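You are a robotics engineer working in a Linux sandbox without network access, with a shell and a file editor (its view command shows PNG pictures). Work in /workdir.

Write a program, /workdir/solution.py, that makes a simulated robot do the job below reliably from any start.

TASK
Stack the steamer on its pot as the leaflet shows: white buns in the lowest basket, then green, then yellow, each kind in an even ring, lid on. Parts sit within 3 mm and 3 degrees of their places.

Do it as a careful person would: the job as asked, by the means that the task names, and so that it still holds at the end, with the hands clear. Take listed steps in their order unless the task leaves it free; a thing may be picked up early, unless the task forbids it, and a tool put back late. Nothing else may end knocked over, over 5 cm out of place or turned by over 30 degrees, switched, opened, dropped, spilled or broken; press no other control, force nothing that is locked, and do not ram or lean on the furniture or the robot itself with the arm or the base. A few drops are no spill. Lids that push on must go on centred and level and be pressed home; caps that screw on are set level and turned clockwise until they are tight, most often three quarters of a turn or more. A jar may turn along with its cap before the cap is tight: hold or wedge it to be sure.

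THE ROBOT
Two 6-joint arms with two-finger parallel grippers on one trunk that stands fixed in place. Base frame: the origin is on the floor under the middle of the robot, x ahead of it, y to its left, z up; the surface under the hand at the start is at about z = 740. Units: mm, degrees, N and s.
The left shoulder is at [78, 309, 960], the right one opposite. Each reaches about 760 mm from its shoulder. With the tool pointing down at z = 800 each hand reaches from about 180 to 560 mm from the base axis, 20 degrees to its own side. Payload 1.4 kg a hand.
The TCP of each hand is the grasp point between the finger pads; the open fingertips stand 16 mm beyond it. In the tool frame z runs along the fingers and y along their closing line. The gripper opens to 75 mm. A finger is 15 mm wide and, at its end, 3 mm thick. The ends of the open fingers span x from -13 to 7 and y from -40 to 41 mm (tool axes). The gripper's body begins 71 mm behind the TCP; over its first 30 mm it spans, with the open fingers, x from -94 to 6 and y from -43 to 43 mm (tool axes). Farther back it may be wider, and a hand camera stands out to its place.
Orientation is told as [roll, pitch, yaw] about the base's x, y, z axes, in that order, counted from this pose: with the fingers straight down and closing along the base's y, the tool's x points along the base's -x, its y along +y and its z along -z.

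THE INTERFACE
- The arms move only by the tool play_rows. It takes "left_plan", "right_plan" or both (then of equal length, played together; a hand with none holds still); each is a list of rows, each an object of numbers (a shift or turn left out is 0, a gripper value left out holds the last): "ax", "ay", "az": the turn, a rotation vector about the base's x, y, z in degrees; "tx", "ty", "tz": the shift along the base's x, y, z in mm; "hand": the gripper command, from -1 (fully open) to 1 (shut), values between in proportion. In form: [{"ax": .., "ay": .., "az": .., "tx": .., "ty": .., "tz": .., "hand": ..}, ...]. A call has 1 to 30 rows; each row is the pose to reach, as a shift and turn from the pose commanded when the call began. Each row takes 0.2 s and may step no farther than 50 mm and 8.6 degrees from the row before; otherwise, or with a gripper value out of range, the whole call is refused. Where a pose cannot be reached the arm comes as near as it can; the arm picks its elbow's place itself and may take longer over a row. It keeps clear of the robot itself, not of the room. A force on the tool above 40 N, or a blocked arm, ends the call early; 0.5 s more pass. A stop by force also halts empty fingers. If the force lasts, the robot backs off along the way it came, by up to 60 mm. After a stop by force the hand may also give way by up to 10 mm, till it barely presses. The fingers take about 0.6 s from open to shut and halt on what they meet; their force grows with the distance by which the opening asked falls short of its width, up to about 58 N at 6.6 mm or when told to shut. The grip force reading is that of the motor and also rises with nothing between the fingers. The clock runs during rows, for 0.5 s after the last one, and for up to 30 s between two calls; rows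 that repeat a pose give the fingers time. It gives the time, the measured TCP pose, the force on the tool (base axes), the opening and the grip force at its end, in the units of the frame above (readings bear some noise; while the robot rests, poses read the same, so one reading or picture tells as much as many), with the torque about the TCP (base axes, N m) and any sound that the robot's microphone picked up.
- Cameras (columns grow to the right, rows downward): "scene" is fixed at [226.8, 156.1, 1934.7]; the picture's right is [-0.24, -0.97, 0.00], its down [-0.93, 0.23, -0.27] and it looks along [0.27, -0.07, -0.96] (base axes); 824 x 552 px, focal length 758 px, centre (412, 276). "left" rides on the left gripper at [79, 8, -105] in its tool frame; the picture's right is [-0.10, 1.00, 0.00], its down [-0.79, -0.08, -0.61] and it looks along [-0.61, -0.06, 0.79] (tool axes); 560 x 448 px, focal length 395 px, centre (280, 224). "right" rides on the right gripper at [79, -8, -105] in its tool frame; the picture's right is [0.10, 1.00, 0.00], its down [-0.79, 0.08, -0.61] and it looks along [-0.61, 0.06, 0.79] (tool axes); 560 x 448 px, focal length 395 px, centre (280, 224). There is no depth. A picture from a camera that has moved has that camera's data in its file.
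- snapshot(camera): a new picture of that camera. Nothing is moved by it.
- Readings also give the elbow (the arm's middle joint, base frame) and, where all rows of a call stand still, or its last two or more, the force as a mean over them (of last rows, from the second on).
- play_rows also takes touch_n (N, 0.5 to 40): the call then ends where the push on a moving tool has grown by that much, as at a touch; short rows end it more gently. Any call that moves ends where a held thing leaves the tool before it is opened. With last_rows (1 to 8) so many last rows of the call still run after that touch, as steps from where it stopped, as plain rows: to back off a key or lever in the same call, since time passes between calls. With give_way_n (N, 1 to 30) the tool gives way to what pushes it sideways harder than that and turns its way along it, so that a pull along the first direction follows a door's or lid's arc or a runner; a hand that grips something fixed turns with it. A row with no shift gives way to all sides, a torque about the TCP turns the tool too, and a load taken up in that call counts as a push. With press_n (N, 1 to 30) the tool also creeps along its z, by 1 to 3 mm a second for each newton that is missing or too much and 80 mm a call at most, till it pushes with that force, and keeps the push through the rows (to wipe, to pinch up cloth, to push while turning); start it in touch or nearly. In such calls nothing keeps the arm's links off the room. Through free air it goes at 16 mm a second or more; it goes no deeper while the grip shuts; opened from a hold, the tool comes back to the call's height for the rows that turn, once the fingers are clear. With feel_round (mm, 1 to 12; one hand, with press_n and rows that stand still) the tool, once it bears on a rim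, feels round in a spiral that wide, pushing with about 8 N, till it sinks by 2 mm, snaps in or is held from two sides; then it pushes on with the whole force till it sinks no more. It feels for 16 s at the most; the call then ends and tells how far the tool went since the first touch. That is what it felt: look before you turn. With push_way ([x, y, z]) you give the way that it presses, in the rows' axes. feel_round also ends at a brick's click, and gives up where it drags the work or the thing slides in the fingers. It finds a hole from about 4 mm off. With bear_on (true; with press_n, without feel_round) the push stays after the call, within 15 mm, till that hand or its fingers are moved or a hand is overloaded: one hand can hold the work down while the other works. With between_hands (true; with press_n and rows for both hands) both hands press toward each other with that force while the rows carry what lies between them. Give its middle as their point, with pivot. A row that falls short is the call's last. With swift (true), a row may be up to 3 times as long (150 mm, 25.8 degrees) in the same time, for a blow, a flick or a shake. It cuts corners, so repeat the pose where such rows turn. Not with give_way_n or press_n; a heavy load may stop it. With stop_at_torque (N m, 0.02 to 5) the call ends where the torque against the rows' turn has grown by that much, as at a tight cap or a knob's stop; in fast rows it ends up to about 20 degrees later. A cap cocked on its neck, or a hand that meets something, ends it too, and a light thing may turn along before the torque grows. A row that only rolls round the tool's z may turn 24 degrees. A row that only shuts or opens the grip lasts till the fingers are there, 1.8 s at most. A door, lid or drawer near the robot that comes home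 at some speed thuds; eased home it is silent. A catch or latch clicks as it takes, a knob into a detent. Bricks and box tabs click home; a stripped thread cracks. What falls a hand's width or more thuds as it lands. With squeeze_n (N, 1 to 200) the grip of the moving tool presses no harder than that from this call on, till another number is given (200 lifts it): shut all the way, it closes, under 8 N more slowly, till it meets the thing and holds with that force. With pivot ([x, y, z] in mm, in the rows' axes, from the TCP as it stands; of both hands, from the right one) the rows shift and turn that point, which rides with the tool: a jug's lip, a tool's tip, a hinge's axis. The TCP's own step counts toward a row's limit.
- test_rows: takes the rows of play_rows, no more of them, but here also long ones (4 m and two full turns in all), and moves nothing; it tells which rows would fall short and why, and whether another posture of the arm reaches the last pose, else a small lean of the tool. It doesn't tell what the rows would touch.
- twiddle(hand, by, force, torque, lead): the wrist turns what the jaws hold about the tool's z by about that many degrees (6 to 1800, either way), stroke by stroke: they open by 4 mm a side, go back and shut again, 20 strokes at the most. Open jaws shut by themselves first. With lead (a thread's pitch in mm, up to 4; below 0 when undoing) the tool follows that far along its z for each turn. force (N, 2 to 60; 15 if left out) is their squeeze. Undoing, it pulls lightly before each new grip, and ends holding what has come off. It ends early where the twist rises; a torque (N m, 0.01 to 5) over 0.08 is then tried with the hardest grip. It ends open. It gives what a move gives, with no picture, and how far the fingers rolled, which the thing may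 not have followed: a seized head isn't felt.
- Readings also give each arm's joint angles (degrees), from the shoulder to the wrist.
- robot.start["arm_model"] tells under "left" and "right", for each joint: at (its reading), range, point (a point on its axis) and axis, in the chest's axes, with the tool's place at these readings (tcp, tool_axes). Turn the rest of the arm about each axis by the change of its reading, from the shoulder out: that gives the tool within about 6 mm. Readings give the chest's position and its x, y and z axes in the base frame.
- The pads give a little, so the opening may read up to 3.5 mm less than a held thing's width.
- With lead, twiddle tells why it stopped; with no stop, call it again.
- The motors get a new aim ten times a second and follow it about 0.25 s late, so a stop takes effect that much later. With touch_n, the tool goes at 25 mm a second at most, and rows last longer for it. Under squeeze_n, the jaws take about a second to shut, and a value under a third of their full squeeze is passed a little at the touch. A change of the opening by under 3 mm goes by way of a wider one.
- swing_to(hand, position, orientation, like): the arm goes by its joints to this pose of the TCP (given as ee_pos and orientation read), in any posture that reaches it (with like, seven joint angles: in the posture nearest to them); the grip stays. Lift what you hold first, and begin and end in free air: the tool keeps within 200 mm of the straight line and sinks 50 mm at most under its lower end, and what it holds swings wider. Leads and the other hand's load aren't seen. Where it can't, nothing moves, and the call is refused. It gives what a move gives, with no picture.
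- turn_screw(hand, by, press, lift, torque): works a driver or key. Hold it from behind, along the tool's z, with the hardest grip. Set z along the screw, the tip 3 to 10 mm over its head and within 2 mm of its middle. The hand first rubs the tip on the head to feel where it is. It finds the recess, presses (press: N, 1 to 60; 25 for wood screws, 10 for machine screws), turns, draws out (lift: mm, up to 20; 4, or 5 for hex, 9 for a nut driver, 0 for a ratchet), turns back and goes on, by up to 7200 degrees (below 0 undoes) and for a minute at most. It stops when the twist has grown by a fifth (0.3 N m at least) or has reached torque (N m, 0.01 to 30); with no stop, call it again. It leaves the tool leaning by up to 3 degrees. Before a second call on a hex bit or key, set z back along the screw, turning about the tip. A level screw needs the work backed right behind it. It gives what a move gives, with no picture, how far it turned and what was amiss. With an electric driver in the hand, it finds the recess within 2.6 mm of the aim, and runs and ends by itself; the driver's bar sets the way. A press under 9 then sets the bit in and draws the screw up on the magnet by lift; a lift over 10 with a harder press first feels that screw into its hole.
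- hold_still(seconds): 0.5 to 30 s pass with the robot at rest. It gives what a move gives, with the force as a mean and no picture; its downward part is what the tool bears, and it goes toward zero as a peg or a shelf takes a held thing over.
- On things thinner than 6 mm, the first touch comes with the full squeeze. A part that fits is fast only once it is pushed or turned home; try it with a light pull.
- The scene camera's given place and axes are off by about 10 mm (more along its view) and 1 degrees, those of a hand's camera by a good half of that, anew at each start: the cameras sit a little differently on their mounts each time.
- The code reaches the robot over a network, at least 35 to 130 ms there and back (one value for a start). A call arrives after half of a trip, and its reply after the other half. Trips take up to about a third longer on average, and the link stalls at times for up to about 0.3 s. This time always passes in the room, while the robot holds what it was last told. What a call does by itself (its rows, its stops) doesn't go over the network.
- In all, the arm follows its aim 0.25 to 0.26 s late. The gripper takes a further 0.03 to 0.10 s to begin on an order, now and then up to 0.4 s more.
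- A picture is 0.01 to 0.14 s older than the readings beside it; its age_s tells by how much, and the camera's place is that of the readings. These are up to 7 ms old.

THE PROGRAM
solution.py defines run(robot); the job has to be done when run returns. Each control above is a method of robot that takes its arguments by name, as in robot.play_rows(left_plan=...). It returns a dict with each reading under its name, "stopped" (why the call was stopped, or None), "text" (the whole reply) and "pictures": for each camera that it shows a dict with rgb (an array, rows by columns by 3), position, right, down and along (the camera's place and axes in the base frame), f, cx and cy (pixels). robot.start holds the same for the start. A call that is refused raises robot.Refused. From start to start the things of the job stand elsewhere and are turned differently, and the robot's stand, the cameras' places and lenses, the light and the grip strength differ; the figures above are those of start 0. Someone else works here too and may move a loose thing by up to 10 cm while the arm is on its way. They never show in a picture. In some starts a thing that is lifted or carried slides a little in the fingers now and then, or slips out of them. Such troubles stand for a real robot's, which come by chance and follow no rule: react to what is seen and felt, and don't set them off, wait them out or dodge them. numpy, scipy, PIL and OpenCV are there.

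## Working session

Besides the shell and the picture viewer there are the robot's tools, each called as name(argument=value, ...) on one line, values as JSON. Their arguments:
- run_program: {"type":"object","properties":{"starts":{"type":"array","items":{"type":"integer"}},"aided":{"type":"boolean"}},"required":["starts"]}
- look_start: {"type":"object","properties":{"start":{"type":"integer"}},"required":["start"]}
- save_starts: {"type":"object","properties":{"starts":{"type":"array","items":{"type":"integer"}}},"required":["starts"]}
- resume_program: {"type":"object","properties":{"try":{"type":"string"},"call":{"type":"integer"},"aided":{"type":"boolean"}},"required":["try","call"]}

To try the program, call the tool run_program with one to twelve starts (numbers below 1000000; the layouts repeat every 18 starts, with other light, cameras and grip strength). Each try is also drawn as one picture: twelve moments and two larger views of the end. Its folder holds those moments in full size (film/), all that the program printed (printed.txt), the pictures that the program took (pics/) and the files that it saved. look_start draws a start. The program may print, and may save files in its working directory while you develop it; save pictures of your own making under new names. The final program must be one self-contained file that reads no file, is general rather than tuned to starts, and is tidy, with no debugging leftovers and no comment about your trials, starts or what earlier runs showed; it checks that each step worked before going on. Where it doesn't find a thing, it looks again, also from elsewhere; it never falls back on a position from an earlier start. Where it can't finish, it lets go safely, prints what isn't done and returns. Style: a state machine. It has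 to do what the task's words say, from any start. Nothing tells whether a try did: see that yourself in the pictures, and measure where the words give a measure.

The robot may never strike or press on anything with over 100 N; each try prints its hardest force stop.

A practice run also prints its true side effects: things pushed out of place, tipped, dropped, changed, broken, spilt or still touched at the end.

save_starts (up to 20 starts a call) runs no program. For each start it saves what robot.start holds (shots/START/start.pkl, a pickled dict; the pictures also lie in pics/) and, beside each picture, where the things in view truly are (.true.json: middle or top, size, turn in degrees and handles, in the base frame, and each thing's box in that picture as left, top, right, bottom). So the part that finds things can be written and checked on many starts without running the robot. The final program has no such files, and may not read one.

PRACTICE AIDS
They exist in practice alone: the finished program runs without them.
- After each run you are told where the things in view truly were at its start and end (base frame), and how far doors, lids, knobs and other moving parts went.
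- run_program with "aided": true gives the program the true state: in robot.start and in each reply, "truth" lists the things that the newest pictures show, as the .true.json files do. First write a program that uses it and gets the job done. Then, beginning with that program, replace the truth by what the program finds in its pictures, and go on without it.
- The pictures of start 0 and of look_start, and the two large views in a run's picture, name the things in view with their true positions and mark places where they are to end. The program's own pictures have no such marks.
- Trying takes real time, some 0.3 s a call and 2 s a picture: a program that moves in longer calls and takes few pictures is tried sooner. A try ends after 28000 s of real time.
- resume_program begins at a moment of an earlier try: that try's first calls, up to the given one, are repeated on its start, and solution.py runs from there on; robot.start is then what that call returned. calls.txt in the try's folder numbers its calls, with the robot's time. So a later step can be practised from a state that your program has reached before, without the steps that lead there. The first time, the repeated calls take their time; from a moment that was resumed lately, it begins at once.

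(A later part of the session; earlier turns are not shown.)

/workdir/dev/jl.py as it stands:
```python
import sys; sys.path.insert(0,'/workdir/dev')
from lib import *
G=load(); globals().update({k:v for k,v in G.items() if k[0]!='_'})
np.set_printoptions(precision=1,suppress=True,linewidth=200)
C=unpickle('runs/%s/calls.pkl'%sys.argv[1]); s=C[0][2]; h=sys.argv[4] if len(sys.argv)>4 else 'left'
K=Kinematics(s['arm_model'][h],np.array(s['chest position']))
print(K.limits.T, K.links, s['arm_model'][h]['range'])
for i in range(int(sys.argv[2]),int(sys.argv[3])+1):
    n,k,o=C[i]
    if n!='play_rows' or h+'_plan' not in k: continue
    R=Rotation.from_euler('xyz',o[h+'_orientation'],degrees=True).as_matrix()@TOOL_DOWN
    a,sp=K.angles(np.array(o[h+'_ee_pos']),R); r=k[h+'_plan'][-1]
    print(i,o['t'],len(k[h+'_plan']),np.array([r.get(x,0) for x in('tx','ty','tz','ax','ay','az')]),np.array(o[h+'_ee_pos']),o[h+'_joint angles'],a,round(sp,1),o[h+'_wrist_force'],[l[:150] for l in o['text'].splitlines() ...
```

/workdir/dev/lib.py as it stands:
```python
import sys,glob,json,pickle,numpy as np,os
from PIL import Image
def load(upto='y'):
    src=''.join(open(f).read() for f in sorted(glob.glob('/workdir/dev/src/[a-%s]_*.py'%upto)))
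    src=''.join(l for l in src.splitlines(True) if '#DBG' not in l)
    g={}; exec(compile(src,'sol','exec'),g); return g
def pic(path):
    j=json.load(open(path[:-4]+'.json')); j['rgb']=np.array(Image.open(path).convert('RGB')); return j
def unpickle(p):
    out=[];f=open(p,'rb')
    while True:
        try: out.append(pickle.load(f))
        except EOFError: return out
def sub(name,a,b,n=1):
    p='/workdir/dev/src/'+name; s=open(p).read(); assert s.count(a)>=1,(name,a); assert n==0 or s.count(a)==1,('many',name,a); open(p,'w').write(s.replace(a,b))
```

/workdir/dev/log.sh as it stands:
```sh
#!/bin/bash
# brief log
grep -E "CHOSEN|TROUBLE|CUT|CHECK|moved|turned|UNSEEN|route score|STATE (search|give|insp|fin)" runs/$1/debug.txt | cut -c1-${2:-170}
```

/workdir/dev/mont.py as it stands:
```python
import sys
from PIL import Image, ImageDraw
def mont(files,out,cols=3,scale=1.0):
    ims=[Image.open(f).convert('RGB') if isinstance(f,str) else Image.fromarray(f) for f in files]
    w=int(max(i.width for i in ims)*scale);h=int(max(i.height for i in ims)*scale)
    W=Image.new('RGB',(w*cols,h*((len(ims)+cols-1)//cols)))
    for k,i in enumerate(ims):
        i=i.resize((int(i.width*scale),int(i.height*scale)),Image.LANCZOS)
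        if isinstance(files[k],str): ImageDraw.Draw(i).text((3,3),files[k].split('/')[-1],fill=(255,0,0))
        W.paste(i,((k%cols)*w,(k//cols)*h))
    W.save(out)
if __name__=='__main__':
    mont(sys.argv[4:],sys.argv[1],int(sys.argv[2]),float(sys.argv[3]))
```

run_program(starts=[19,20,26], aided=true)

```text
start 19: the program ran to its end; ended at 355 s after 226 calls; force stops 0; side effects: none; picture: runs/013_start19/film.png
truly, at the start (base frame, mm): steamer pot middle [384.0, 192.0, 777.0], turned 90.0 degrees; bamboo basket middle [307.0, 395.0, 771.0], turned -91.0 degrees; pork bun middle [337.0, 29.0, 758.0], turned -152.0 degrees; pork bun middle [213.0, -268.0, 754.0], turned -31.0 degrees; pork bun middle [558.0, -129.0, 754.0], turned 106.0 degrees; pork bun middle [400.0, -97.0, 758.0], turned -100.0 degrees; pork bun middle [197.0, -159.0, 754.0], turned 17.0 degrees; bamboo basket middle [309.0, 561.0, 771.0], turned -66.0 degrees; spinach bun middle [276.0, 49.0, 758.0], turned -128.0 degrees; spinach bun middle [222.0, 143.0, 754.0], turned 134.0 degrees; spinach bun middle [322.0, -67.0, 758.0], turned -85.0 degrees; spinach bun middle [257.0, -12.0, 758.0], turned 121.0 degrees; spinach bun middle [254.0, -99.0, 758.0], turned 178.0 degrees; bamboo basket middle [473.0, 393.0, 771.0], turned -41.0 degrees; open dumpling middle [331.0, -261.0, 755.0], turned -27.0 degrees; open dumpling middle [437.0, -179.0, 759.0], turned 44.0 degrees
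truly, at the end (base frame, mm): steamer pot middle [384.0, 192.0, 777.0], turned 90.0 degrees; bamboo basket middle [383.0, 192.0, 835.0], turned -90.0 degrees; pork bun middle [337.0, 29.0, 758.0], turned -152.0 degrees; pork bun middle [352.0, 215.0, 833.0], turned -88.0 degrees; pork bun middle [351.0, 169.0, 833.0], turned 43.0 degrees; pork bun middle [396.0, 230.0, 833.0], turned 1.0 degrees; pork bun middle [197.0, -159.0, 754.0], turned 17.0 degrees; bamboo basket middle [309.0, 561.0, 771.0], turned -66.0 degrees; spinach bun middle [276.0, 49.0, 758.0], turned -128.0 degrees; spinach bun middle [222.0, 143.0, 754.0], turned 134.0 degrees; spinach bun middle [322.0, -67.0, 758.0], turned -85.0 degrees; spinach bun middle [257.0, -12.0, 758.0], turned 121.0 degrees; spinach bun middle [254.0, -99.0, 758.0], turned 178.0 degrees; bamboo basket middle [473.0, 393.0, 771.0], turned -41.0 degrees; open dumpling middle [331.0, -261.0, 755.0], turned -27.0 degrees; open dumpling middle [437.0, -179.0, 759.0], turned 44.0 degrees
Not done: the white buns, the basket for the green buns, the green buns, the basket for the yellow buns, the yellow buns, the lid. Last trouble: no clear way for the arm.

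start 20: the program ran to its end; ended at 1207 s after 690 calls; force stops 0; side effects: none; picture: runs/013_start20/film.png
truly, at the start (base frame, mm): steamer pot middle [474.0, 234.0, 777.0], turned -92.0 degrees; bamboo basket middle [343.0, 432.0, 771.0], turned -89.0 degrees; pork bun middle [440.0, -287.0, 754.0], turned 50.0 degrees; pork bun middle [411.0, 86.0, 758.0], turned -141.0 degrees; pork bun middle [711.0, 18.0, 754.0], turned 73.0 degrees; pork bun middle [597.0, 40.0, 754.0], turned 47.0 degrees; bamboo basket middle [341.0, 598.0, 771.0], turned -64.0 degrees; spinach bun middle [403.0, 21.0, 758.0], turned 150.0 degrees; spinach bun middle [513.0, -42.0, 758.0], turned -50.0 degrees; spinach bun middle [314.0, 173.0, 754.0], turned 104.0 degrees; spinach bun middle [470.0, 69.0, 758.0], turned 173.0 degrees; spinach bun middle [308.0, 87.0, 758.0], turned 27.0 degrees; bamboo basket middle [509.0, 434.0, 771.0], turned -39.0 degrees; open dumpling middle [376.0, -37.0, 759.0], turned -129.0 degrees; open dumpling middle [322.0, 30.0, 759.0], turned -88.0 degrees; open dumpling middle [302.0, 234.0, 755.0], turned -30.0 degrees
truly, at the end (base frame, mm): steamer pot middle [474.0, 234.0, 777.0], turned -92.0 degrees; bamboo basket middle [473.0, 233.0, 835.0], turned -92.0 degrees; pork bun middle [483.0, 196.0, 833.0], turned -4.0 degrees; pork bun middle [487.0, 271.0, 833.0], turned 139.0 degrees; pork bun middle [443.0, 257.0, 833.0], turned -132.0 degrees; pork bun middle [711.0, 18.0, 754.0], turned 73.0 degrees; pork bun middle [441.0, 213.0, 833.0], turned -26.0 degrees; bamboo basket middle [341.0, 598.0, 771.0], turned -64.0 degrees; spinach bun middle [403.0, 21.0, 758.0], turned 150.0 degrees; spinach bun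 middle [513.0, -42.0, 758.0], turned -50.0 degrees; spinach bun middle [314.0, 173.0, 754.0], turned 104.0 degrees; spinach bun middle [470.0, 69.0, 758.0], turned 173.0 degrees; spinach bun middle [308.0, 87.0, 758.0], turned 27.0 degrees; bamboo basket middle [509.0, 434.0, 771.0], turned -39.0 degrees; open dumpling middle [376.0, -37.0, 759.0], turned -129.0 degrees; open dumpling middle [322.0, 30.0, 759.0], turned -88.0 degrees
Not done: the white buns, the basket for the green buns, the green buns, the basket for the yellow buns, the yellow buns, the lid. Last trouble: the next part is not found or cannot be gripped.

start 26: the program ran to its end; ended at 905 s after 566 calls; force stops 0; side effects: st white3 on the floor; picture: runs/013_start26/film.png
truly, at the start (base frame, mm): steamer pot middle [398.0, 232.0, 777.0], turned -89.0 degrees; bamboo basket middle [294.0, 448.0, 771.0], turned -88.0 degrees; pork bun middle [316.0, -188.0, 754.0], turned 127.0 degrees; pork bun middle [182.0, -69.0, 754.0], turned -42.0 degrees; pork bun middle [473.0, -90.0, 758.0], turned 122.0 degrees; pork bun middle [321.0, 1.0, 758.0], turned -170.0 degrees; pork bun middle [376.0, -151.0, 758.0], turned 149.0 degrees; bamboo basket middle [288.0, 614.0, 771.0], turned -63.0 degrees; spinach bun middle [205.0, 96.0, 754.0], turned -145.0 degrees; spinach bun middle [208.0, 166.0, 754.0], turned 109.0 degrees; spinach bun middle [552.0, 46.0, 754.0], turned 156.0 degrees; spinach bun middle [345.0, -52.0, 758.0], turned 18.0 degrees; spinach bun middle [329.0, 109.0, 758.0], turned 134.0 degrees; bamboo basket middle [460.0, 454.0, 771.0], turned -38.0 degrees; open dumpling middle [246.0, -147.0, 759.0], turned -166.0 degrees; open dumpling middle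 [230.0, 223.0, 755.0], turned 164.0 degrees
truly, at the end (base frame, mm): steamer pot middle [398.0, 232.0, 777.0], turned -89.0 degrees; bamboo basket middle [397.0, 232.0, 835.0], turned -89.0 degrees; pork bun middle [367.0, 210.0, 833.0], turned -92.0 degrees; pork bun middle [182.0, -69.0, 754.0], turned -42.0 degrees; pork bun middle [366.0, 254.0, 833.0], turned -112.0 degrees; pork bun middle [-652.0, -191.0, 15.0], turned -115.0 degrees; bamboo basket middle [288.0, 614.0, 771.0], turned -63.0 degrees; spinach bun middle [202.0, 93.0, 754.0], turned -143.0 degrees; spinach bun middle [208.0, 166.0, 754.0], turned 109.0 degrees; spinach bun middle [345.0, -52.0, 758.0], turned 18.0 degrees; spinach bun middle [329.0, 109.0, 758.0], turned 134.0 degrees; bamboo basket middle [460.0, 454.0, 771.0], turned -38.0 degrees; open dumpling middle [246.0, -147.0, 759.0], turned -166.0 degrees; open dumpling middle [230.0, 223.0, 755.0], turned 164.0 degrees; open dumpling middle [274.0, -74.0, 759.0], turned -70.0 degrees; bamboo lid middle [454.0, 620.0, 770.0], turned -88.0 degrees
Not done: the white buns, the basket for the green buns, the green buns, the basket for the yellow buns, the yellow buns, the lid. Last trouble: no clear way for the arm.
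```

```bash
cd /workdir; for r in 19 20 26; do echo == $r; dev/log.sh 013_start$r 190 | head -70; done
```

```text
== 19
[23 46 17] STATE search
[34 64 21] CHOSEN left basket [309.  396.7 797.7] tool (-36 20 0) goal [382.4 193.  862.1] -1.253382689937575
[37 69 21]    moved pot [382.8 192.7 815.2] [384.5 184.6 810.7]
[65 99 25] CHECK basket True [-0.7  0.6 -1.3] from pot [-0.7  0.6] 0.3 [0. 0. 1.]
[65 99 25] CHOSEN left white [ 202.4 -264.5  753. ] tool (36 -10 -7) goal [351.8 213.9 830.9] None
[67 107 26] CUT left None t: 106.6
[67 107 26] TROUBLE the arm was stopped on its way 
[68 107 26] CHOSEN left white [ 202.4 -264.5  753. ] tool (36 -10 -7) goal [351.8 213.9 830.9] None
[70 110 26] CUT left None t: 110.0
[70 110 26] TROUBLE the arm was stopped on its way 
[71 111 28] CHOSEN left white [ 202.4 -264.5  753. ] tool (36 -10 -7) goal [351.8 213.9 830.9] None
[73 114 28] CUT left None t: 114.0
[73 114 28] TROUBLE the arm was stopped on its way 
[74 115 29] CHOSEN left white [ 202.4 -264.5  753. ] tool (36 -10 -7) goal [351.8 213.9 830.9] None
[76 118 29] CUT left None t: 117.9
[76 118 29] TROUBLE the arm was stopped on its way 
[77 119 30] CHOSEN left white [ 202.4 -264.5  753. ] tool (36 -10 -7) goal [351.8 213.9 830.9] None
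[79 122 30] CUT left None t: 121.6
[79 122 30] TROUBLE the arm was stopped on its way 
[80 122 31] CHOSEN left white [ 202.4 -264.5  753. ] tool (36 -10 -7) goal [351.8 213.9 830.9] None
[82 126 31] CUT left None t: 125.5
[82 126 31] TROUBLE the arm was stopped on its way 
[83 126 32] CHOSEN left white [ 202.4 -264.5  753. ] tool (36 -10 -7) goal [351.8 213.9 830.9] None
[107 156 35] CHECK white [[0.5, 2.2, 0.1]]
[107 156 36] CHOSEN left white [352.  215.5 831.3] tool (-42 -0 0) goal [351.5 213.3 831.2] None
[110 162 37] STATE inspect
[113 167 38] TROUBLE the part was not where it had been seen 
[114 169 39] CHOSEN left white [352.1 215.5 831.3] tool (-6 -5 7) goal [351.6 213.4 831.1] None
[117 175 40] STATE inspect
[120 180 41] TROUBLE the part was not where it had been seen 
[121 182 42] CHOSEN left white [ 549.  -134.6  753.6] tool (-36 45 -7) goal [350.5 168.5 831.1] None
[140 213 45] CHECK white [[-1.7, -0.6, 0.0], [0.3, 2.0, 0.1]]
[140 213 46] CHOSEN left white [392.1 -98.5 757.3] tool (-54 40 0) goal [395.2 226.4 831.2] None
[162 246 48] CHECK white [[0.3, 2.4, 0.1], [1.3, 2.0, 0.1], [-1.5, -0.1, 0.1]]
[162 246 49] CHOSEN left white [352.2 215.7 831.4] tool (-78 -5 -7) goal [351.9 213.3 831.3] None
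[181 274 52] CHECK white [[-1.6, -0.4, 0.3], [-0.7, 0.3, 0.0], [1.3, 1.8, 0.6]]
[181 274 53] CHOSEN left white [ 187.  -156.   753.1] tool (-156 30 0) goal [393.1 153.2 831.2] None
[183 282 53] CUT left None t: 282.4
[183 282 53] TROUBLE the arm was stopped on its way 
[184 283 54] CHOSEN left white [ 187.  -156.   753.1] tool (0 -10 0) goal [393.1 153.2 831.2] None
[186 287 54] CUT left None t: 286.6
[186 287 54] TROUBLE the arm was stopped on its way 
[187 288 55] CHOSEN left white [ 187.  -156.   753.1] tool (24 30 0) goal [393.1 153.2 831.2] None
[188 289 56]   route score -42.21387500760761
[188 289 56] TROUBLE no clear way for the arm 
[189 291 57] CHOSEN left white [ 187.  -156.   753.1] tool (-30 30 -7) goal [393.1 153.2 831.2] None
[190 293 58]   route score -17.15620944058778
[190 293 58] TROUBLE no clear way for the arm 
[191 295 59] CHOSEN left white [ 187.  -156.   753.1] tool (180 -0 -7) goal [393.1 153.2 831.2] None
[192 296 59]   route score -16.732631985493043
[192 296 59] TROUBLE no clear way for the arm 
[193 298 60] CHOSEN left white [ 187.  -156.   753.1] tool (-144 -0 0) goal [393.1 153.2 831.2] None
[194 299 60]   route score -12.223275246589651
[195 301 60] CUT left None t: 301.4
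[195 301 60] TROUBLE the arm was stopped on its way 
[196 302 61] CHOSEN left white [ 187.  -156.   753.1] tool (36 -0 -7) goal [393.1 153.2 831.2] None
[197 304 62]   route score -21.566284369321508
[197 304 62] TROUBLE no clear way for the arm 
[198 305 63] CHOSEN left white [ 187.  -156.   753.1] tool (-156 30 0) goal [393.1 153.2 831.2] None
[200 309 63] CUT left None t: 309.2
[200 309 63] TROUBLE the arm was stopped on its way 
[201 310 64] CHOSEN left white [ 187.  -156.   753.1] tool (0 -10 0) goal [393.1 153.2 831.2] None
[203 314 64] CUT left None t: 313.6
[203 314 64] TROUBLE the arm was stopped on its way 
[204 314 65] CHOSEN left white [ 187.  -156.   753.1] tool (24 30 0) goal [393.1 153.2 831.2] None
[205 316 65]   route score -36.00761458188025
[205 316 65] TROUBLE no clear way for the arm 
[206 318 66] CHOSEN left white [ 187.  -156.   753.1] tool (-30 30 -7) goal [393.1 153.2 831.2] None
[207 320 67]   route score -16.827539264811932
[207 320 67] TROUBLE no clear way for the arm 
== 20
[30 55 22] CHOSEN left basket [346.5 430.6 797.7] tool (6 20 0) goal [475.8 231.5 861.9] -2.494904528279413
[61 100 32] CHECK basket True [-0.1  0.3 -0.4] from pot [-0.1  0.3] -0.2 [0. 0. 1.]
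[61 100 35] CHOSEN left white [411.6  84.3 757.7] tool (-48 5 0) goal [446.  255.  831.6] None
[82 132 37] CHECK white [[0.4, 1.0, 0.3]]
[82 132 38] CHOSEN left white [597.1  36.1 753.3] tool (-12 40 -7) goal [443.7 209.8 831.4] None
[107 167 42] CHECK white [[-0.2, 0.1, 0.2], [-1.9, -2.5, -0.0]]
[107 167 43] CHOSEN left white [442.3 208.  831.5] tool (42 5 7) goal [444.2 210.5 831.5] None
[131 199 46] CHECK white [[-0.1, 0.4, 0.7], [-0.5, 0.4, 0.2]]
[131 199 47] CHOSEN left white [ 437.5 -288.2  753.1] tool (-72 53 7) goal [489.8 266.9 831.5] None
[160 240 50] CHECK white [[-0.1, 0.4, 0.7], [-0.5, 2.4, 0.2], [-0.5, 0.2, 0.4]]
[160 240 51] CHOSEN left white [489.4 268.9 831.6] tool (54 40 7) goal [489.9 266.5 831.4] None
[188 274 53] CHECK white [[-2.1, -0.5, 0.2], [-0.0, 0.1, 0.8], [-0.4, 0.7, 0.8]]
[188 274 54] CHOSEN left white [254.2 -26.9 753.1] tool (0 40 0) goal [486.5 194.  831.3] None
[189 277 55]   route score -18.22931069915421
[189 277 55] TROUBLE no clear way for the arm 
[190 279 56] CHOSEN left white [254.2 -26.9 753.1] tool (-168 -10 0) goal [486.5 194.  831.3] None
[191 281 57]   route score -6.936171265118787
[193 290 57] CUT left None t: 289.9
[193 290 57] TROUBLE the arm was stopped on its way 
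[194 291 58] CHOSEN left white [254.2 -26.9 753.1] tool (6 5 -7) goal [486.5 194.  831.3] None
[214 320 60] CHECK white [[-2.5, -0.4, 0.4], [-0.1, 0.3, 1.0], [-0.4, 0.3, 1.0], [1.2, 3.4, 0.6]]
[214 320 62] CHOSEN left white [487.5 265.6 831.6] tool (48 40 -0) goal [490.  266.1 831.2] None
[238 350 64] CHECK white [[0.7, 1.9, 0.2], [-0.0, 0.0, 1.0], [-0.5, 0.4, 1.3], [1.2, 3.5, 1.0]]
[238 350 66] CHOSEN left white [487.6 196.8 832.1] tool (-48 40 0) goal [486.4 193.3 831.1] None
[270 389 68] CHECK white [[-0.8, 0.6, 1.0], [-0.3, -1.1, 0.1], [0.1, 0.8, 1.0], [1.0, 2.2, 0.3]]
[270 389 75] TROUBLE the next part is not found or cannot be gripped 
[271 397 75] STATE search
[274 399 83] TROUBLE the next part is not found or cannot be gripped 
[275 408 83] STATE search
[278 410 86] CHOSEN left white [490.9 268.4 831.9] tool (54 40 7) goal [490.1 265.9 831.1] None
[302 448 89] CHECK white [[-0.5, 2.5, 0.2], [-0.1, 0.2, 1.2], [-0.6, 0.7, 1.2], [0.4, -0.7, 0.9]]
[302 448 96] TROUBLE the next part is not found or cannot be gripped 
[303 457 96] STATE search
[321 478 107] TROUBLE the next part is not found or cannot be gripped 
[322 485 107] STATE search
[400 612 139] TROUBLE the next part is not found or cannot be gripped 
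[401 624 139] STATE search
[407 632 141]    moved basket [476.5 230.1 861. ] [477.4 231.8 861. ]
[407 632 151] TROUBLE the next part is not found or cannot be gripped 
[408 643 151] STATE search
[411 646 153]    moved basket [476.5 230.2 861. ] [476.1 228.  860.2]
[414 650 164] TROUBLE the next part is not found or cannot be gripped 
[415 662 164] STATE search
[421 669 177] TROUBLE the next part is not found or cannot be gripped 
[422 681 177] STATE search
[425 683 178]    moved basket [476.5 230.4 860.9] [476.4 228.4 860. ]
[428 688 179]    moved basket [476.5 229.9 860.9] [477.1 232.  861.1]
[428 688 188] TROUBLE the next part is not found or cannot be gripped 
[429 698 188] STATE search
[435 705 199] TROUBLE the next part is not found or cannot be gripped 
[436 715 199] STATE search
[439 717 201]    moved basket [476.6 230.3 860.8] [476.2 228.4 860.4]
[442 722 201]    moved basket [476.5 229.8 860.8] [476.9 232.  860.4]
[442 722 209] TROUBLE the next part is not found or cannot be gripped 
[443 731 209] STATE search
[455 745 221] TROUBLE the next part is not found or cannot be gripped 
[456 754 221] STATE search
[468 769 234] TROUBLE the next part is not found or cannot be gripped 
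[469 778 234] STATE search
[481 793 245] TROUBLE the next part is not found or cannot be gripped 
[482 801 246] STATE search
[494 815 257] TROUBLE the next part is not found or cannot be gripped 
[495 824 257] STATE search
[507 839 264] CHOSEN left white [489.5 267.9 833.2] tool (54 40 7) goal [490.5 265.4 830.7] None
[530 871 267] CHECK white [[-0.3, 0.2, 2.1], [0.7, 1.7, 0.2], [-0.7, 0.5, 1.8], [0.0, -0.4, 2.4]]
[530 871 276] TROUBLE the next part is not found or cannot be gripped 
[531 882 276] STATE search
[549 904 295] TROUBLE the next part is not found or cannot be gripped 
[550 918 295] STATE search
[565 938 325] TROUBLE the next part is not found or cannot be gripped 
== 26
[30 55 19] CHOSEN left basket [296.7 449.4 797.9] tool (-24 20 -0) goal [395.8 231.  862.1] -0.10732920501860241
[59 90 23] CHECK basket True [-0.6 -0.6 -1.2] from pot [-0.6 -0.6] -0.2 [0. 0. 1.]
[59 90 24] CHOSEN left white [467.4 -92.  757.4] tool (-156 -5 7) goal [364.6 253.5 830.9] None
[81 122 26] CHECK white [[0.0, -0.1, 0.0]]
[81 122 27] CHOSEN left white [ 311.2 -187.5  753.3] tool (-96 15 7) goal [364.5 208.8 830.9] None
[103 156 31] CHECK white [[0.1, 0.6, -0.4], [-0.1, 0.5, 0.3]]
[103 156 31] CHOSEN left white [ 370.8 -151.9  757.2] tool (-90 40 0) goal [407.  267.7 831.7] None
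[130 196 34] CHECK white [[1.0, 2.2, 0.1], [-0.0, 0.5, -0.3], [-0.2, 0.3, 0.5]]
[130 196 35] CHOSEN left white [407.9 269.4 831.8] tool (60 40 7) goal [407.  267.1 831.7] None
[153 225 38] CHECK white [[-1.2, 0.1, 0.1], [-0.0, 0.4, -0.2], [-0.2, 0.2, 0.8]]
[153 225 39] CHOSEN left white [3.169e+02 2.000e-01 7.574e+02] tool (-102 40 0) goal [407.3 194.6 831.6] None
[159 238 39] CUT left None t: 238.5
[163 243 40]   route score -1.9733379584131399
[164 250 40] CUT left None t: 250.2
[164 250 40] TROUBLE the arm was stopped on its way 
[166 254 40] CUT left stopped in row 8 (left hand): the held thing left the tool; the commanded pose is now the measured one t: 253.5
[166 254 40] TROUBLE the arm was stopped on its way 
[167 255 40] STATE search
[173 264 43]    moved green [201.7  96.6 752.8] [198.2  92.  750.3]
[194 290 50] CHOSEN left white [177.1 -68.1 752.9] tool (-132 40 0) goal [407.3 194.5 831.6] None
[196 298 50] CUT left None t: 297.5
[196 298 50] TROUBLE the arm was stopped on its way 
[197 298 51] CHOSEN left white [177.1 -68.1 752.9] tool (-96 35 -0) goal [407.3 194.5 831.6] None
[198 300 51]   route score -18.238445273479897
[198 300 51] TROUBLE no clear way for the arm 
[199 302 52] CHOSEN left white [177.1 -68.1 752.9] tool (-72 -5 0) goal [407.3 194.5 831.6] None
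[201 306 52] CUT left None t: 306.3
[201 306 52] TROUBLE the arm was stopped on its way 
[202 307 53] CHOSEN left white [177.1 -68.1 752.9] tool (-108 -5 0) goal [407.3 194.5 831.6] None
[203 309 54]   route score -10.791443642657455
[204 311 54] CUT left None t: 311.2
[204 311 54] TROUBLE the arm was stopped on its way 
[205 312 55] CHOSEN left white [177.1 -68.1 752.9] tool (-36 -5 0) goal [407.3 194.5 831.6] None
[207 317 55] CUT left None t: 317.1
[207 317 55] TROUBLE the arm was stopped on its way 
[208 318 56] CHOSEN left white [177.1 -68.1 752.9] tool (0 -5 0) goal [407.3 194.5 831.6] None
[211 322 56] STATE inspect
[214 327 57] TROUBLE the part was not where it had been seen 
[215 328 57] STATE search
[236 356 65] CHOSEN left white [401.2 324.6 753. ] tool (90 -0 -7) goal [407.4 194.5 831.5] None
[237 360 66]   route score -6.10899046982065
[239 367 67] STATE inspect
[240 368 67]   route score -6.574521721733342
[242 373 68] TROUBLE the part was not where it had been seen 
[243 374 68] STATE search
[297 456 82] CHOSEN left white [772.9 285.  753. ] tool (12 53 -7) goal [407.3 194.5 831.6] None
[299 463 82] CUT left None t: 463.4
[299 463 82] TROUBLE the arm was stopped on its way 
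[300 464 82] CUT left None t: 464.2
[300 464 82] CHOSEN left white [772.9 285.  753. ] tool (12 53 -7) goal [407.3 194.5 831.6] None
[303 467 83] STATE inspect
[305 471 83] CUT left None t: 471.1
[305 471 83] TROUBLE the arm was stopped on its way 
[306 472 84] CHOSEN left white [772.9 285.  753. ] tool (12 53 -7) goal [407.3 194.5 831.6] None
[309 477 84] STATE inspect
[312 480 84] TROUBLE the part was not where it had been seen 
[313 482 84] STATE search
[380 583 102] CHOSEN left white [177.1 -67.9 753. ] tool (-132 40 0) goal [407.3 194.4 831.6] None
[382 592 102] CUT left None t: 592.5
[382 592 102] TROUBLE the arm was stopped on its way 
[383 594 103] CHOSEN left white [177.1 -67.9 753. ] tool (-96 35 -0) goal [407.3 194.4 831.6] None
[384 595 104]   route score -17.736591772067214
[384 595 104] TROUBLE no clear way for the arm 
[385 597 105] CHOSEN left white [177.1 -67.9 753. ] tool (-72 -5 0) goal [407.3 194.4 831.6] None
[387 602 105] CUT left None t: 601.8
[387 602 105] TROUBLE the arm was stopped on its way 
[388 603 106] CHOSEN left white [177.1 -67.9 753. ] tool (-108 -5 0) goal [407.3 194.4 831.6] None
[389 605 106]   route score -10.37249821656151
[390 607 106] CUT left None t: 607.1
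[390 607 106] TROUBLE the arm was stopped on its way 
```

```bash
cd /workdir; python3 - <<'EOF'
import sys; sys.path.insert(0,'dev')
from lib import *
for r,cs in (('013_start19',[67,70,73,183,186,195,200]),('013_start20',[193]),('013_start26',[159,164,166,196,201,204,207,299,300,305])):
    C=unpickle(f'runs/{r}/calls.pkl')
    for c in cs:
        o=C[c][2]; print(r,c,len(C[c][1].get('left_plan',[])),o['stopped'],o['left_ee_pos'],o['left_orientation'],o['left_joint angles'],o['left_elbow'],'right',o['right_ee_pos'],o['right_elbow'])
        print('   ',[l for l in o['text'].splitlines() if not l.startswith(('left_','right_','t:','chest','truth'))][:5])
EOF
```

```text
013_start19 67 21 None [206.8, -275.6, 826.2] [-10.6, 11.5, 35.8] [69.4, 72.7, 0.0, 28.6, 65.4, 81.9, 107.3] [155.1, 47.1, 1038.9] right [319.0, -404.5, 1000.2] [106.0, -317.3, 1219.2]
    ['left hand out of reach, approached as far as the arm can: row 20 (row 20: the arm would meet the other arm; short by 5.0 mm and 0.0 degrees)', "left joints allow a turn about the tool's z of: [0.0, -10.0]"]
013_start19 70 4 None [204.4, -273.5, 835.2] [-10.1, 11.3, 35.6] [69.6, 73.0, 0.0, 25.7, 68.5, 81.9, 107.1] [153.2, 45.7, 1036.2] right [319.0, -404.4, 1000.2] [106.0, -317.3, 1219.2]
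    ['left hand out of reach, approached as far as the arm can: row 2 (row 2: the arm would meet the other arm; short by 16.0 mm and 0.0 degrees)', "left joints allow a turn about the tool's z of: [0.0, -10.0]"]
013_start19 73 5 None [202.7, -272.1, 835.9] [-10.4, 11.5, 35.6] [69.6, 70.1, 0.0, 31.5, 65.3, 81.9, 107.2] [150.8, 49.4, 1048.5] right [319.0, -404.5, 1000.2] [106.0, -317.3, 1219.2]
    ['left hand out of reach, approached as far as the arm can: row 3 (row 3: the arm would meet the other arm; short by 11.0 mm and 0.0 degrees)', "left joints allow a turn about the tool's z of: [0.0, -10.0]"]
013_start19 183 20 None [195.1, -168.7, 848.2] [4.4, -30.5, -157.0] [68.5, 48.2, 0.0, 66.8, 59.1, 59.8, -85.7] [138.8, 98.3, 1135.8] right [319.4, -404.6, 1000.1] [108.4, -319.8, 1221.3]
    ["left hand out of reach, approached as far as the arm can: row 17 (row 17: the arm would meet the robot's body; short by 6.0 mm and 0.0 degrees)", "left joints allow a turn about the tool's z of: [30.0, 0.0]"]
013_start19 186 26 None [193.8, -155.3, 850.9] [-6.6, -28.0, -137.4] [68.4, 50.0, 0.0, 62.6, 63.5, 61.5, -69.7] [141.7, 92.7, 1130.4] right [319.4, -404.6, 1000.1] [108.4, -319.8, 1221.3]
    ["left hand out of reach, approached as far as the arm can: row 4 (row 4: the arm would meet the robot's body; short by 3.0 mm and 6.0 degrees)", "left joints allow a turn about the tool's z of: [40.0, 0.0]"]
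013_start19 195 10 None [189.6, -171.7, 870.0] [2.5, -1.6, -143.3] [79.2, 57.4, 0.0, 44.4, 75.3, 89.6, -64.1] [108.4, 62.9, 1102.9] right [319.5, -404.6, 1000.1] [108.4, -319.8, 1221.3]
    ["left hand out of reach, approached as far as the arm can: row 7 (row 7: the arm would meet the robot's body; short by 28.0 mm and 0.0 degrees)", "left joints allow a turn about the tool's z of: [50.0, 0.0]"]
013_start19 200 10 None [193.5, -169.8, 849.5] [3.9, -30.3, -156.8] [68.8, 48.6, 0.0, 65.6, 60.1, 59.9, -85.4] [137.3, 96.4, 1137.0] right [319.5, -404.7, 1000.1] [108.4, -319.8, 1221.3]
    ["left hand out of reach, approached as far as the arm can: row 7 (row 7: the arm would meet the robot's body; short by 4.0 mm and 0.0 degrees)", "left joints allow a turn about the tool's z of: [30.0, 0.0]"]
013_start20 193 8 None [253.6, -30.5, 826.5] [-0.4, 8.8, -169.1] [69.9, 29.6, 0.0, 105.5, 43.9, 98.7, -99.3] [114.1, 159.1, 1190.4] right [317.7, -405.3, 998.7] [105.6, -317.7, 1221.1]
    ["left hand out of reach, approached as far as the arm can: row 6 (row 6: the arm would meet the robot's body; short by 15.0 mm and 0.0 degrees)", "left joints allow a turn about the tool's z of: [0.0, 0.0]"]
013_start26 159 2 None [323.8, 0.9, 782.5] [2.0, -41.0, -101.4] [39.3, 29.8, 0.0, 121.1, 5.1, 55.7, -53.8] [176.9, 203.8, 1188.7] right [319.3, -405.0, 1000.9] [107.8, -318.4, 1222.0]
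    ["left joints allow a turn about the tool's z of: [60.0, -180.0]"]
013_start26 164 28 None [389.8, 199.6, 877.5] [-2.6, -41.6, -50.7] [7.1, 3.0, 0.0, 131.5, 14.4, 60.7, -36.2] [90.7, 297.7, 1221.7] right [319.3, -405.0, 1000.9] [107.8, -318.4, 1222.0]
    ["left joints allow a turn about the tool's z of: [80.0, -160.0]"]
013_start26 166 16 stopped in row 8 (left hand): the held thing left the tool; the commanded pose is now the measured one [310.9, 185.7, 907.3] [-2.7, -37.2, -46.1] [16.2, -17.1, 0.0, 140.2, 24.8, 70.0, -25.0] [5.1, 317.7, 1211.8] right [319.0, -405.8, 1001.0] [109.7, -319.5, 1221.6]
    ["left joints allow a turn about the tool's z of: [90.0, -150.0]", 'stopped in row 8 (left hand): the held thing left the tool; the commanded pose is now the measured one']
013_start26 196 23 None [179.2, -72.3, 878.9] [1.0, -42.4, -131.9] [61.3, 18.5, 0.0, 110.8, 32.5, 50.9, -63.6] [109.5, 210.1, 1207.6] right [319.4, -405.0, 1001.1] [106.5, -318.6, 1223.9]
    ["left hand out of reach, approached as far as the arm can: row 20 (row 20: the arm would meet the robot's body; short by 36.0 mm and 0.0 degrees)", "left joints allow a turn about the tool's z of: [0.0, -120.0]"]
013_start26 201 16 None [172.2, -76.7, 878.4] [-3.5, 2.6, -71.1] [71.8, 42.5, 0.0, 70.1, 69.9, 86.4, 0.7] [121.7, 112.8, 1155.3] right [319.4, -405.0, 1001.1] [106.5, -318.6, 1223.9]
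    ["left hand out of reach, approached as far as the arm can: row 12 (row 12: the arm would meet the robot's body; short by 6.0 mm and 0.0 degrees)", "left joints allow a turn about the tool's z of: [110.0, -20.0]"]
013_start26 204 11 None [171.7, -75.7, 875.0] [-1.8, 2.8, -104.8] [76.4, 41.6, 0.0, 72.3, 69.3, 89.8, -28.4] [106.8, 109.2, 1158.3] right [319.4, -405.0, 1001.1] [106.5, -318.6, 1223.9]
    ["left hand out of reach, approached as far as the arm can: row 7 (row 7: the arm would meet the robot's body; short by 15.0 mm and 1.0 degrees)", "left joints allow a turn about the tool's z of: [70.0, -10.0]"]
013_start26 207 15 None [173.5, -77.9, 876.7] [-2.8, 4.9, -35.6] [67.8, 41.0, 0.0, 73.5, 68.1, 85.0, 32.1] [132.0, 120.3, 1158.5] right [319.4, -405.0, 1001.1] [106.5, -318.6, 1223.9]
    ["left hand out of reach, approached as far as the arm can: row 12 (row 12: the arm would meet the robot's body; short by 36.0 mm and 0.0 degrees)", "left joints allow a turn about the tool's z of: [150.0, -80.0]"]
013_start26 299 21 None [789.0, 288.4, 871.8] [-17.9, -63.1, 21.1] [0.7, 78.3, 0.0, 25.2, 11.9, 91.7, 9.7] [338.8, 297.0, 1015.2] right [319.5, -405.0, 1001.1] [106.5, -318.6, 1223.9]
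    ["left joints allow a turn about the tool's z of: [120.0, -110.0]"]
013_start26 300 1 None [772.6, 288.2, 852.1] [-12.8, -57.5, 16.5] [0.8, 78.1, 0.0, 25.5, 18.0, 91.8, 9.2] [336.4, 297.7, 1011.9] right [319.5, -405.0, 1001.1] [106.5, -318.6, 1223.9]
    ["left joints allow a turn about the tool's z of: [120.0, -110.0]"]
013_start26 305 9 None [659.0, 274.3, 844.6] [-2.7, -36.3, 11.6] [3.3, 57.9, 0.0, 54.0, 32.2, 96.1, 12.0] [304.1, 284.2, 1097.0] right [319.5, -405.1, 1001.1] [106.5, -318.6, 1223.9]
    ["left joints allow a turn about the tool's z of: [130.0, -100.0]"]
```

View /workdir/runs/013_start26/film.png

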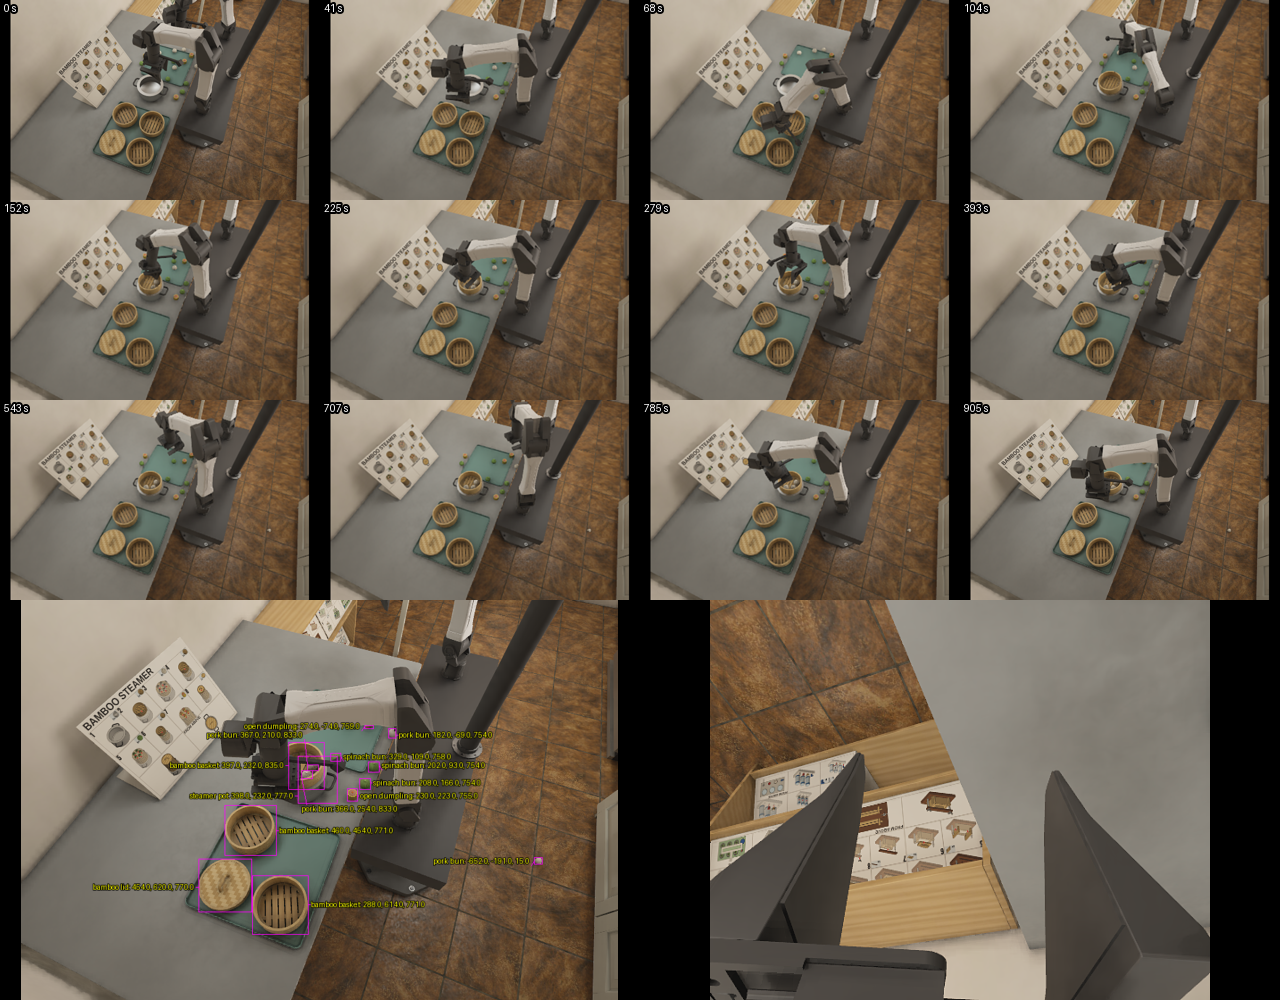

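```bash
cd /workdir; cat > dev/part.sh <<'EOF'
#!/bin/bash
# dev/part.sh run from to [width]
grep '^\[' runs/$1/debug.txt | awk -F'[][ ]' -v a=$2 -v b=$3 '$2>=a && $2<=b' | grep -v "STATE" | sed -E 's/ +/ /g' | cut -c1-${4:-200}
EOF
chmod +x dev/part.sh; dev/part.sh 013_start26 153 167; python3 dev/jl.py 013_start26 154 167
```

```text
[153 225 38] look left [374. 243. 956.] (70 -8 -12) jump [ 0.4 -0.4 0.2] [-0. -0.2 -0.1] bbwww
[153 225 38] truth ('b', [397.0, 232.0, 862.0, -89.0], [-1.9, -1.4, -0.4], -1.0) ('w', [408.0, 269.0, 832.0, -73.0], [-2.0, -1.6, -0.3]) ('w', [366.0, 254.0, 832.0, -112.0], [-1.5, -0.4, -0.6]) ('w', 
[153 225 38] CHECK white [[-1.2, 0.1, 0.1], [-0.0, 0.4, -0.2], [-0.2, 0.2, 0.8]]
[153 225 39] CHOSEN left white [3.169e+02 2.000e-01 7.574e+02] tool (-102 40 0) goal [407.3 194.6 831.6] None
[156 235 39] look left [319. 8. 805.] (-102 40 1) jump [-0.4 1.4 -0.2] [ 0.3 -0. 0. ] gywwy
[157 237 39] slide [ -1.8 -1.1 -21.9] [-0.4 0.5 -0.3] err [1.6 0.8 0.6] lag [-3.1 0. -2.7]
[158 238 39] slide [ -1.8 -0.8 -12.6] [-0.1 0.1 -0.2] err [4.8 0. 8.8] lag [ -8.2 -0. -11.5]
[159 238 39] CUT left None t: 238.5
[159 238 39] slide [ -5.1 -0. -16.8] [-0.8 1.1 -1.2] err [ 6. 0.4 13.4] lag [0. 0. 0.]
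[160 239 39] slide [ -4.7 -0.3 -10. ] [-1.1 1.1 -1.1] err [7. 1.3 9.9] lag [-5.7 -1.1 -6.4]
[161 240 39] slide [-5.4 -0.9 -7.3] [-1.6 1.5 -1.2] err [5.9 2.2 5. ] lag [-9.9 -2.8 -8.7]
[161 240 39] before grip [323.7 9. 768.3] (-101 37 1) w 49.8 0.1 F [-9.7, -1.6, 33.0] lag [-9.9 -2.8 -8.7]
[162 242 39] gripped [324.4 9.6 767.4] (-101 36 1) w 29.2 8.0 F [-9.4, -1.4, 31.8] lag [-10.5 -3.3 -7.7] ('held', [322.6, -0.9, 757.4])
[163 243 39] slide [ 0.5 0.1 40.2] [-0. -0. 0.] err [-17.6 -1.2 -27.6] lag [ 7.7 -2.3 19.6]
[163 243 39] set-down yaw 51.0 clear 6.8 tool (-50 36 1)
[163 243 40] route score -1.9733379584131399
[164 250 40] CUT left None t: 250.2
[164 250 40] TROUBLE the arm was stopped on its way 
[165 251 40] slide [ 0.1 -0. 15.1] [-0. -0. -0.] err [-3. 0.2 -6. ] lag [ 3. -0.1 6.1]
[165 251 40] set-down yaw 60.0 clear 14.4 tool (-41 36 1)
[165 251 40] set-down yaw 60.0 clear 14.4 tool (-41 36 1)
[166 254 40] CUT left stopped in row 8 (left hand): the held thing left the tool; the commanded pose is now the measured one t: 253.5
[166 254 40] TROUBLE the arm was stopped on its way 
[167 255 40] slide [ 0.1 0. 15.1] [-0. -0. 0.] err [-2.6 0.4 -2.4] lag [ 2.6 -0.3 2.5]
[[-171.   -86.     6.   -72.2  -86.  -116. ]
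 [ 146.   116.   140.    99.8   86.   116. ]] [264.  252.2  74. ] [[-148.0, 173.0], [-88.0, 118.0], [0.0, 0.0], [2.0, 175.0], [-88.0, 88.0], [2.0, 178.0], [-118.0, 118.0]]
154 228.7 1 [0 0 0 0 0 0] [377.8 244.7 960. ] [-4.3, 4.9, 0.0, 107.4, 58.3, 76.3, 68.4] [  4.4   4.9  93.6  72.1  13.7 -68.4] 162.8 [0.0, -0.1, -0.6] []
155 235.3 30 [ -59.9 -242.5 -151.5    0.3  -75.7 -151. ] [320.    2.3 810.9] [38.8, 25.3, 0.0, 120.0, 11.5, 53.7, -55.1] [-38.7  25.3 106.2  25.3  36.4  55.1] 206.1 [-1.1, 0.3, 1.3] []
157 236.8 2 [ -1.8  -1.1 -21.9  -0.4   0.5  -0.3] [319.5   1.4 789.8] [38.7, 28.7, 0.0, 121.0, 7.0, 53.2, -55.1] [-38.7  28.8 107.2  20.8  36.8  55.1] 209.8 [1.3, -0.8, 3.2] []
158 237.5 1 [ -1.8  -0.8 -12.6  -0.1   0.1  -0.2] [322.7   0.6 786. ] [39.1, 29.2, 0.0, 121.3, 5.3, 54.9, -54.0] [-39.1  29.2 107.5  19.1  35.1  54.1] 210.7 [-1.5, 1.7, 10.3] []
159 238.5 2 [ -5.1  -0.  -16.8  -0.8   1.1  -1.2] [323.8   0.9 782.5] [39.3, 29.8, 0.0, 121.1, 5.1, 55.7, -53.8] [-39.3  29.8 107.3  18.8  34.3  53.8] 210.2 [-5.5, 0.1, 18.0] []
160 239.3 1 [ -4.7  -0.3 -10.   -1.1   1.1  -1.1] [324.8   1.7 778.9] [39.5, 30.2, 0.0, 121.1, 4.5, 56.7, -53.8] [-39.5  30.3 107.3  18.4  33.3  53.9] 210.2 [-6.3, -2.2, 29.7] []
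161 240.0 1 [-5.4 -0.9 -7.3 -1.6  1.5 -1.2] [323.6   2.6 773.9] [39.5, 31.2, 0.0, 120.8, 4.9, 56.7, -53.8] [-39.5  31.2 107.   18.6  33.3  53.8] 209.0 [-9.7, -1.6, 33.0] []
162 242.2 1 [0 0 0 0 0 0] [324.2   3.1 772.9] [39.7, 31.4, 0.0, 120.3, 5.5, 57.4, -53.8] [-39.7  31.4 106.5  19.3  32.6  53.8] 207.2 [-9.4, -1.4, 31.8] []
163 243.3 3 [ 0.5  0.1 40.2 -0.  -0.   0. ] [306.5   2.2 785.8] [38.6, 29.5, 0.0, 121.6, 8.1, 49.9, -56.9] [-38.6  29.5 107.8  21.9  40.1  56.9] 212.0 [-0.7, -0.5, 3.9] []
164 250.2 28 [ 89.2 201.1  94.6   5.9   0.4  53.4] [389.8 199.6 877.5] [7.1, 3.0, 0.0, 131.5, 14.4, 60.7, -36.2] [ -7.1   3.1 117.7  28.2  29.4  36.3] 249.1 [-0.1, 0.3, 0.8] []
165 251.2 2 [ 0.1 -0.  15.1 -0.  -0.  -0. ] [386.9 199.7 886.5] [7.2, 1.8, 0.0, 130.2, 17.7, 60.7, -36.2] [ -7.2   1.9 116.4  31.5  29.3  36.2] 243.8 [1.7, 0.3, -3.9] []
166 253.5 16 [   7.9 -166.6  -80.     3.     1.7   12.2] [310.9 185.7 907.3] [16.2, -17.1, 0.0, 140.2, 24.8, 70.0, -25.0] [-16.3 -17.  126.4  38.5  20.   24.9] 283.1 [0.2, -0.5, 2.5] ['stopped in row 8 (left hand): the held thing left the tool; the commanded pose is now the measured one']
167 254.6 2 [ 0.1  0.  15.1 -0.  -0.   0. ] [308.4 186.  919.9] [16.6, -18.1, 0.0, 137.6, 28.9, 70.4, -24.7] [-16.5 -18.1 123.9  42.7  19.7  24.9] 273.2 [4.3, 1.1, 1.3] []
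```

```bash
cd /workdir; python3 - <<'EOF'
import sys; sys.path.insert(0,'dev')
from lib import *
np.set_printoptions(precision=1,suppress=True,linewidth=200)
C=unpickle('runs/013_start26/calls.pkl')
for c in range(155,167):
    o=C[c][2]
    if 'left_moment' in o:
        F=np.array(o['left_wrist_force']);M=np.array(o['left_moment'])*1000
        print(c,o['left_ee_pos'],F,M,'nearest point of the line',np.cross(F,M)/(F@F),o['left_gripper_width'])
for t in C[156][2]['truth']: print(t['name'],t['centre'],t['tilt'])
EOF
python3 dev/show.py runs/013_start26 2 1.0 153 156 170 173
```

```text
155 [320.0, 2.3, 810.9] [-1.1  0.3  1.3] [  0. -20.  30.] nearest point of the line [11.7 11.   7.4] 49.8
157 [319.5, 1.4, 789.8] [ 1.3 -0.8  3.2] [410. -70.  50.] nearest point of the line [14.6 99.2 18.9] 49.8
158 [322.7, 0.6, 786.0] [-1.5  1.7 10.3] [1270. -250.  220.] nearest point of the line [ 26.5 120.6 -16. ] 49.8
159 [323.8, 0.9, 782.5] [-5.5  0.1 18. ] [2720. -700.  620.] nearest point of the line [ 35.7 147.8  10.1] 49.8
160 [324.8, 1.7, 778.9] [-6.3 -2.2 29.7] [ 4410. -1090.   980.] nearest point of the line [ 32.6 148.   17.9] 49.8
161 [323.6, 2.6, 773.9] [-9.7 -1.6 33. ] [ 5000. -1690.  1400.] nearest point of the line [ 45.1 150.6  20.6] 49.8
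162 [324.2, 3.1, 772.9] [-9.4 -1.4 31.8] [ 4730. -1580.  1240.] nearest point of the line [ 44.  147.1  19.5] 29.2
163 [306.5, 2.2, 785.8] [-0.7 -0.5  3.9] [100. -20. 110.] nearest point of the line [ 1.4 29.3  4. ] 29.2
164 [389.8, 199.6, 877.5] [-0.1  0.3  0.8] [10. 20.  0.] nearest point of the line [-21.6  10.8  -6.8] 29.3
165 [386.9, 199.7, 886.5] [ 1.7  0.3 -3.9] [ -40. -110.  -10.] nearest point of the line [-23.7   9.5  -9.6] 29.3
166 [310.9, 185.7, 907.3] [ 0.2 -0.5  2.5] [ 70.  90. 120.] nearest point of the line [-43.6  23.1   8.1] 19.0
steamer pot [398.0, 232.0, 777.0] 0
bamboo basket [397.0, 232.0, 835.0] 0
pork bun [367.0, 210.0, 833.0] 0
pork bun [182.0, -69.0, 754.0] 0
pork bun [366.0, 254.0, 833.0] 0
pork bun [321.0, 1.0, 758.0] 0
pork bun [408.0, 269.0, 833.0] 0
bamboo basket [288.0, 614.0, 771.0] 0
spinach bun [205.0, 96.0, 754.0] 0
spinach bun [208.0, 166.0, 754.0] 0
spinach bun [552.0, 46.0, 754.0] 0
spinach bun [345.0, -52.0, 758.0] 0
spinach bun [329.0, 109.0, 758.0] 0
bamboo basket [460.0, 454.0, 771.0] 0
open dumpling [246.0, -147.0, 759.0] 0
open dumpling [230.0, 223.0, 755.0] 0
```

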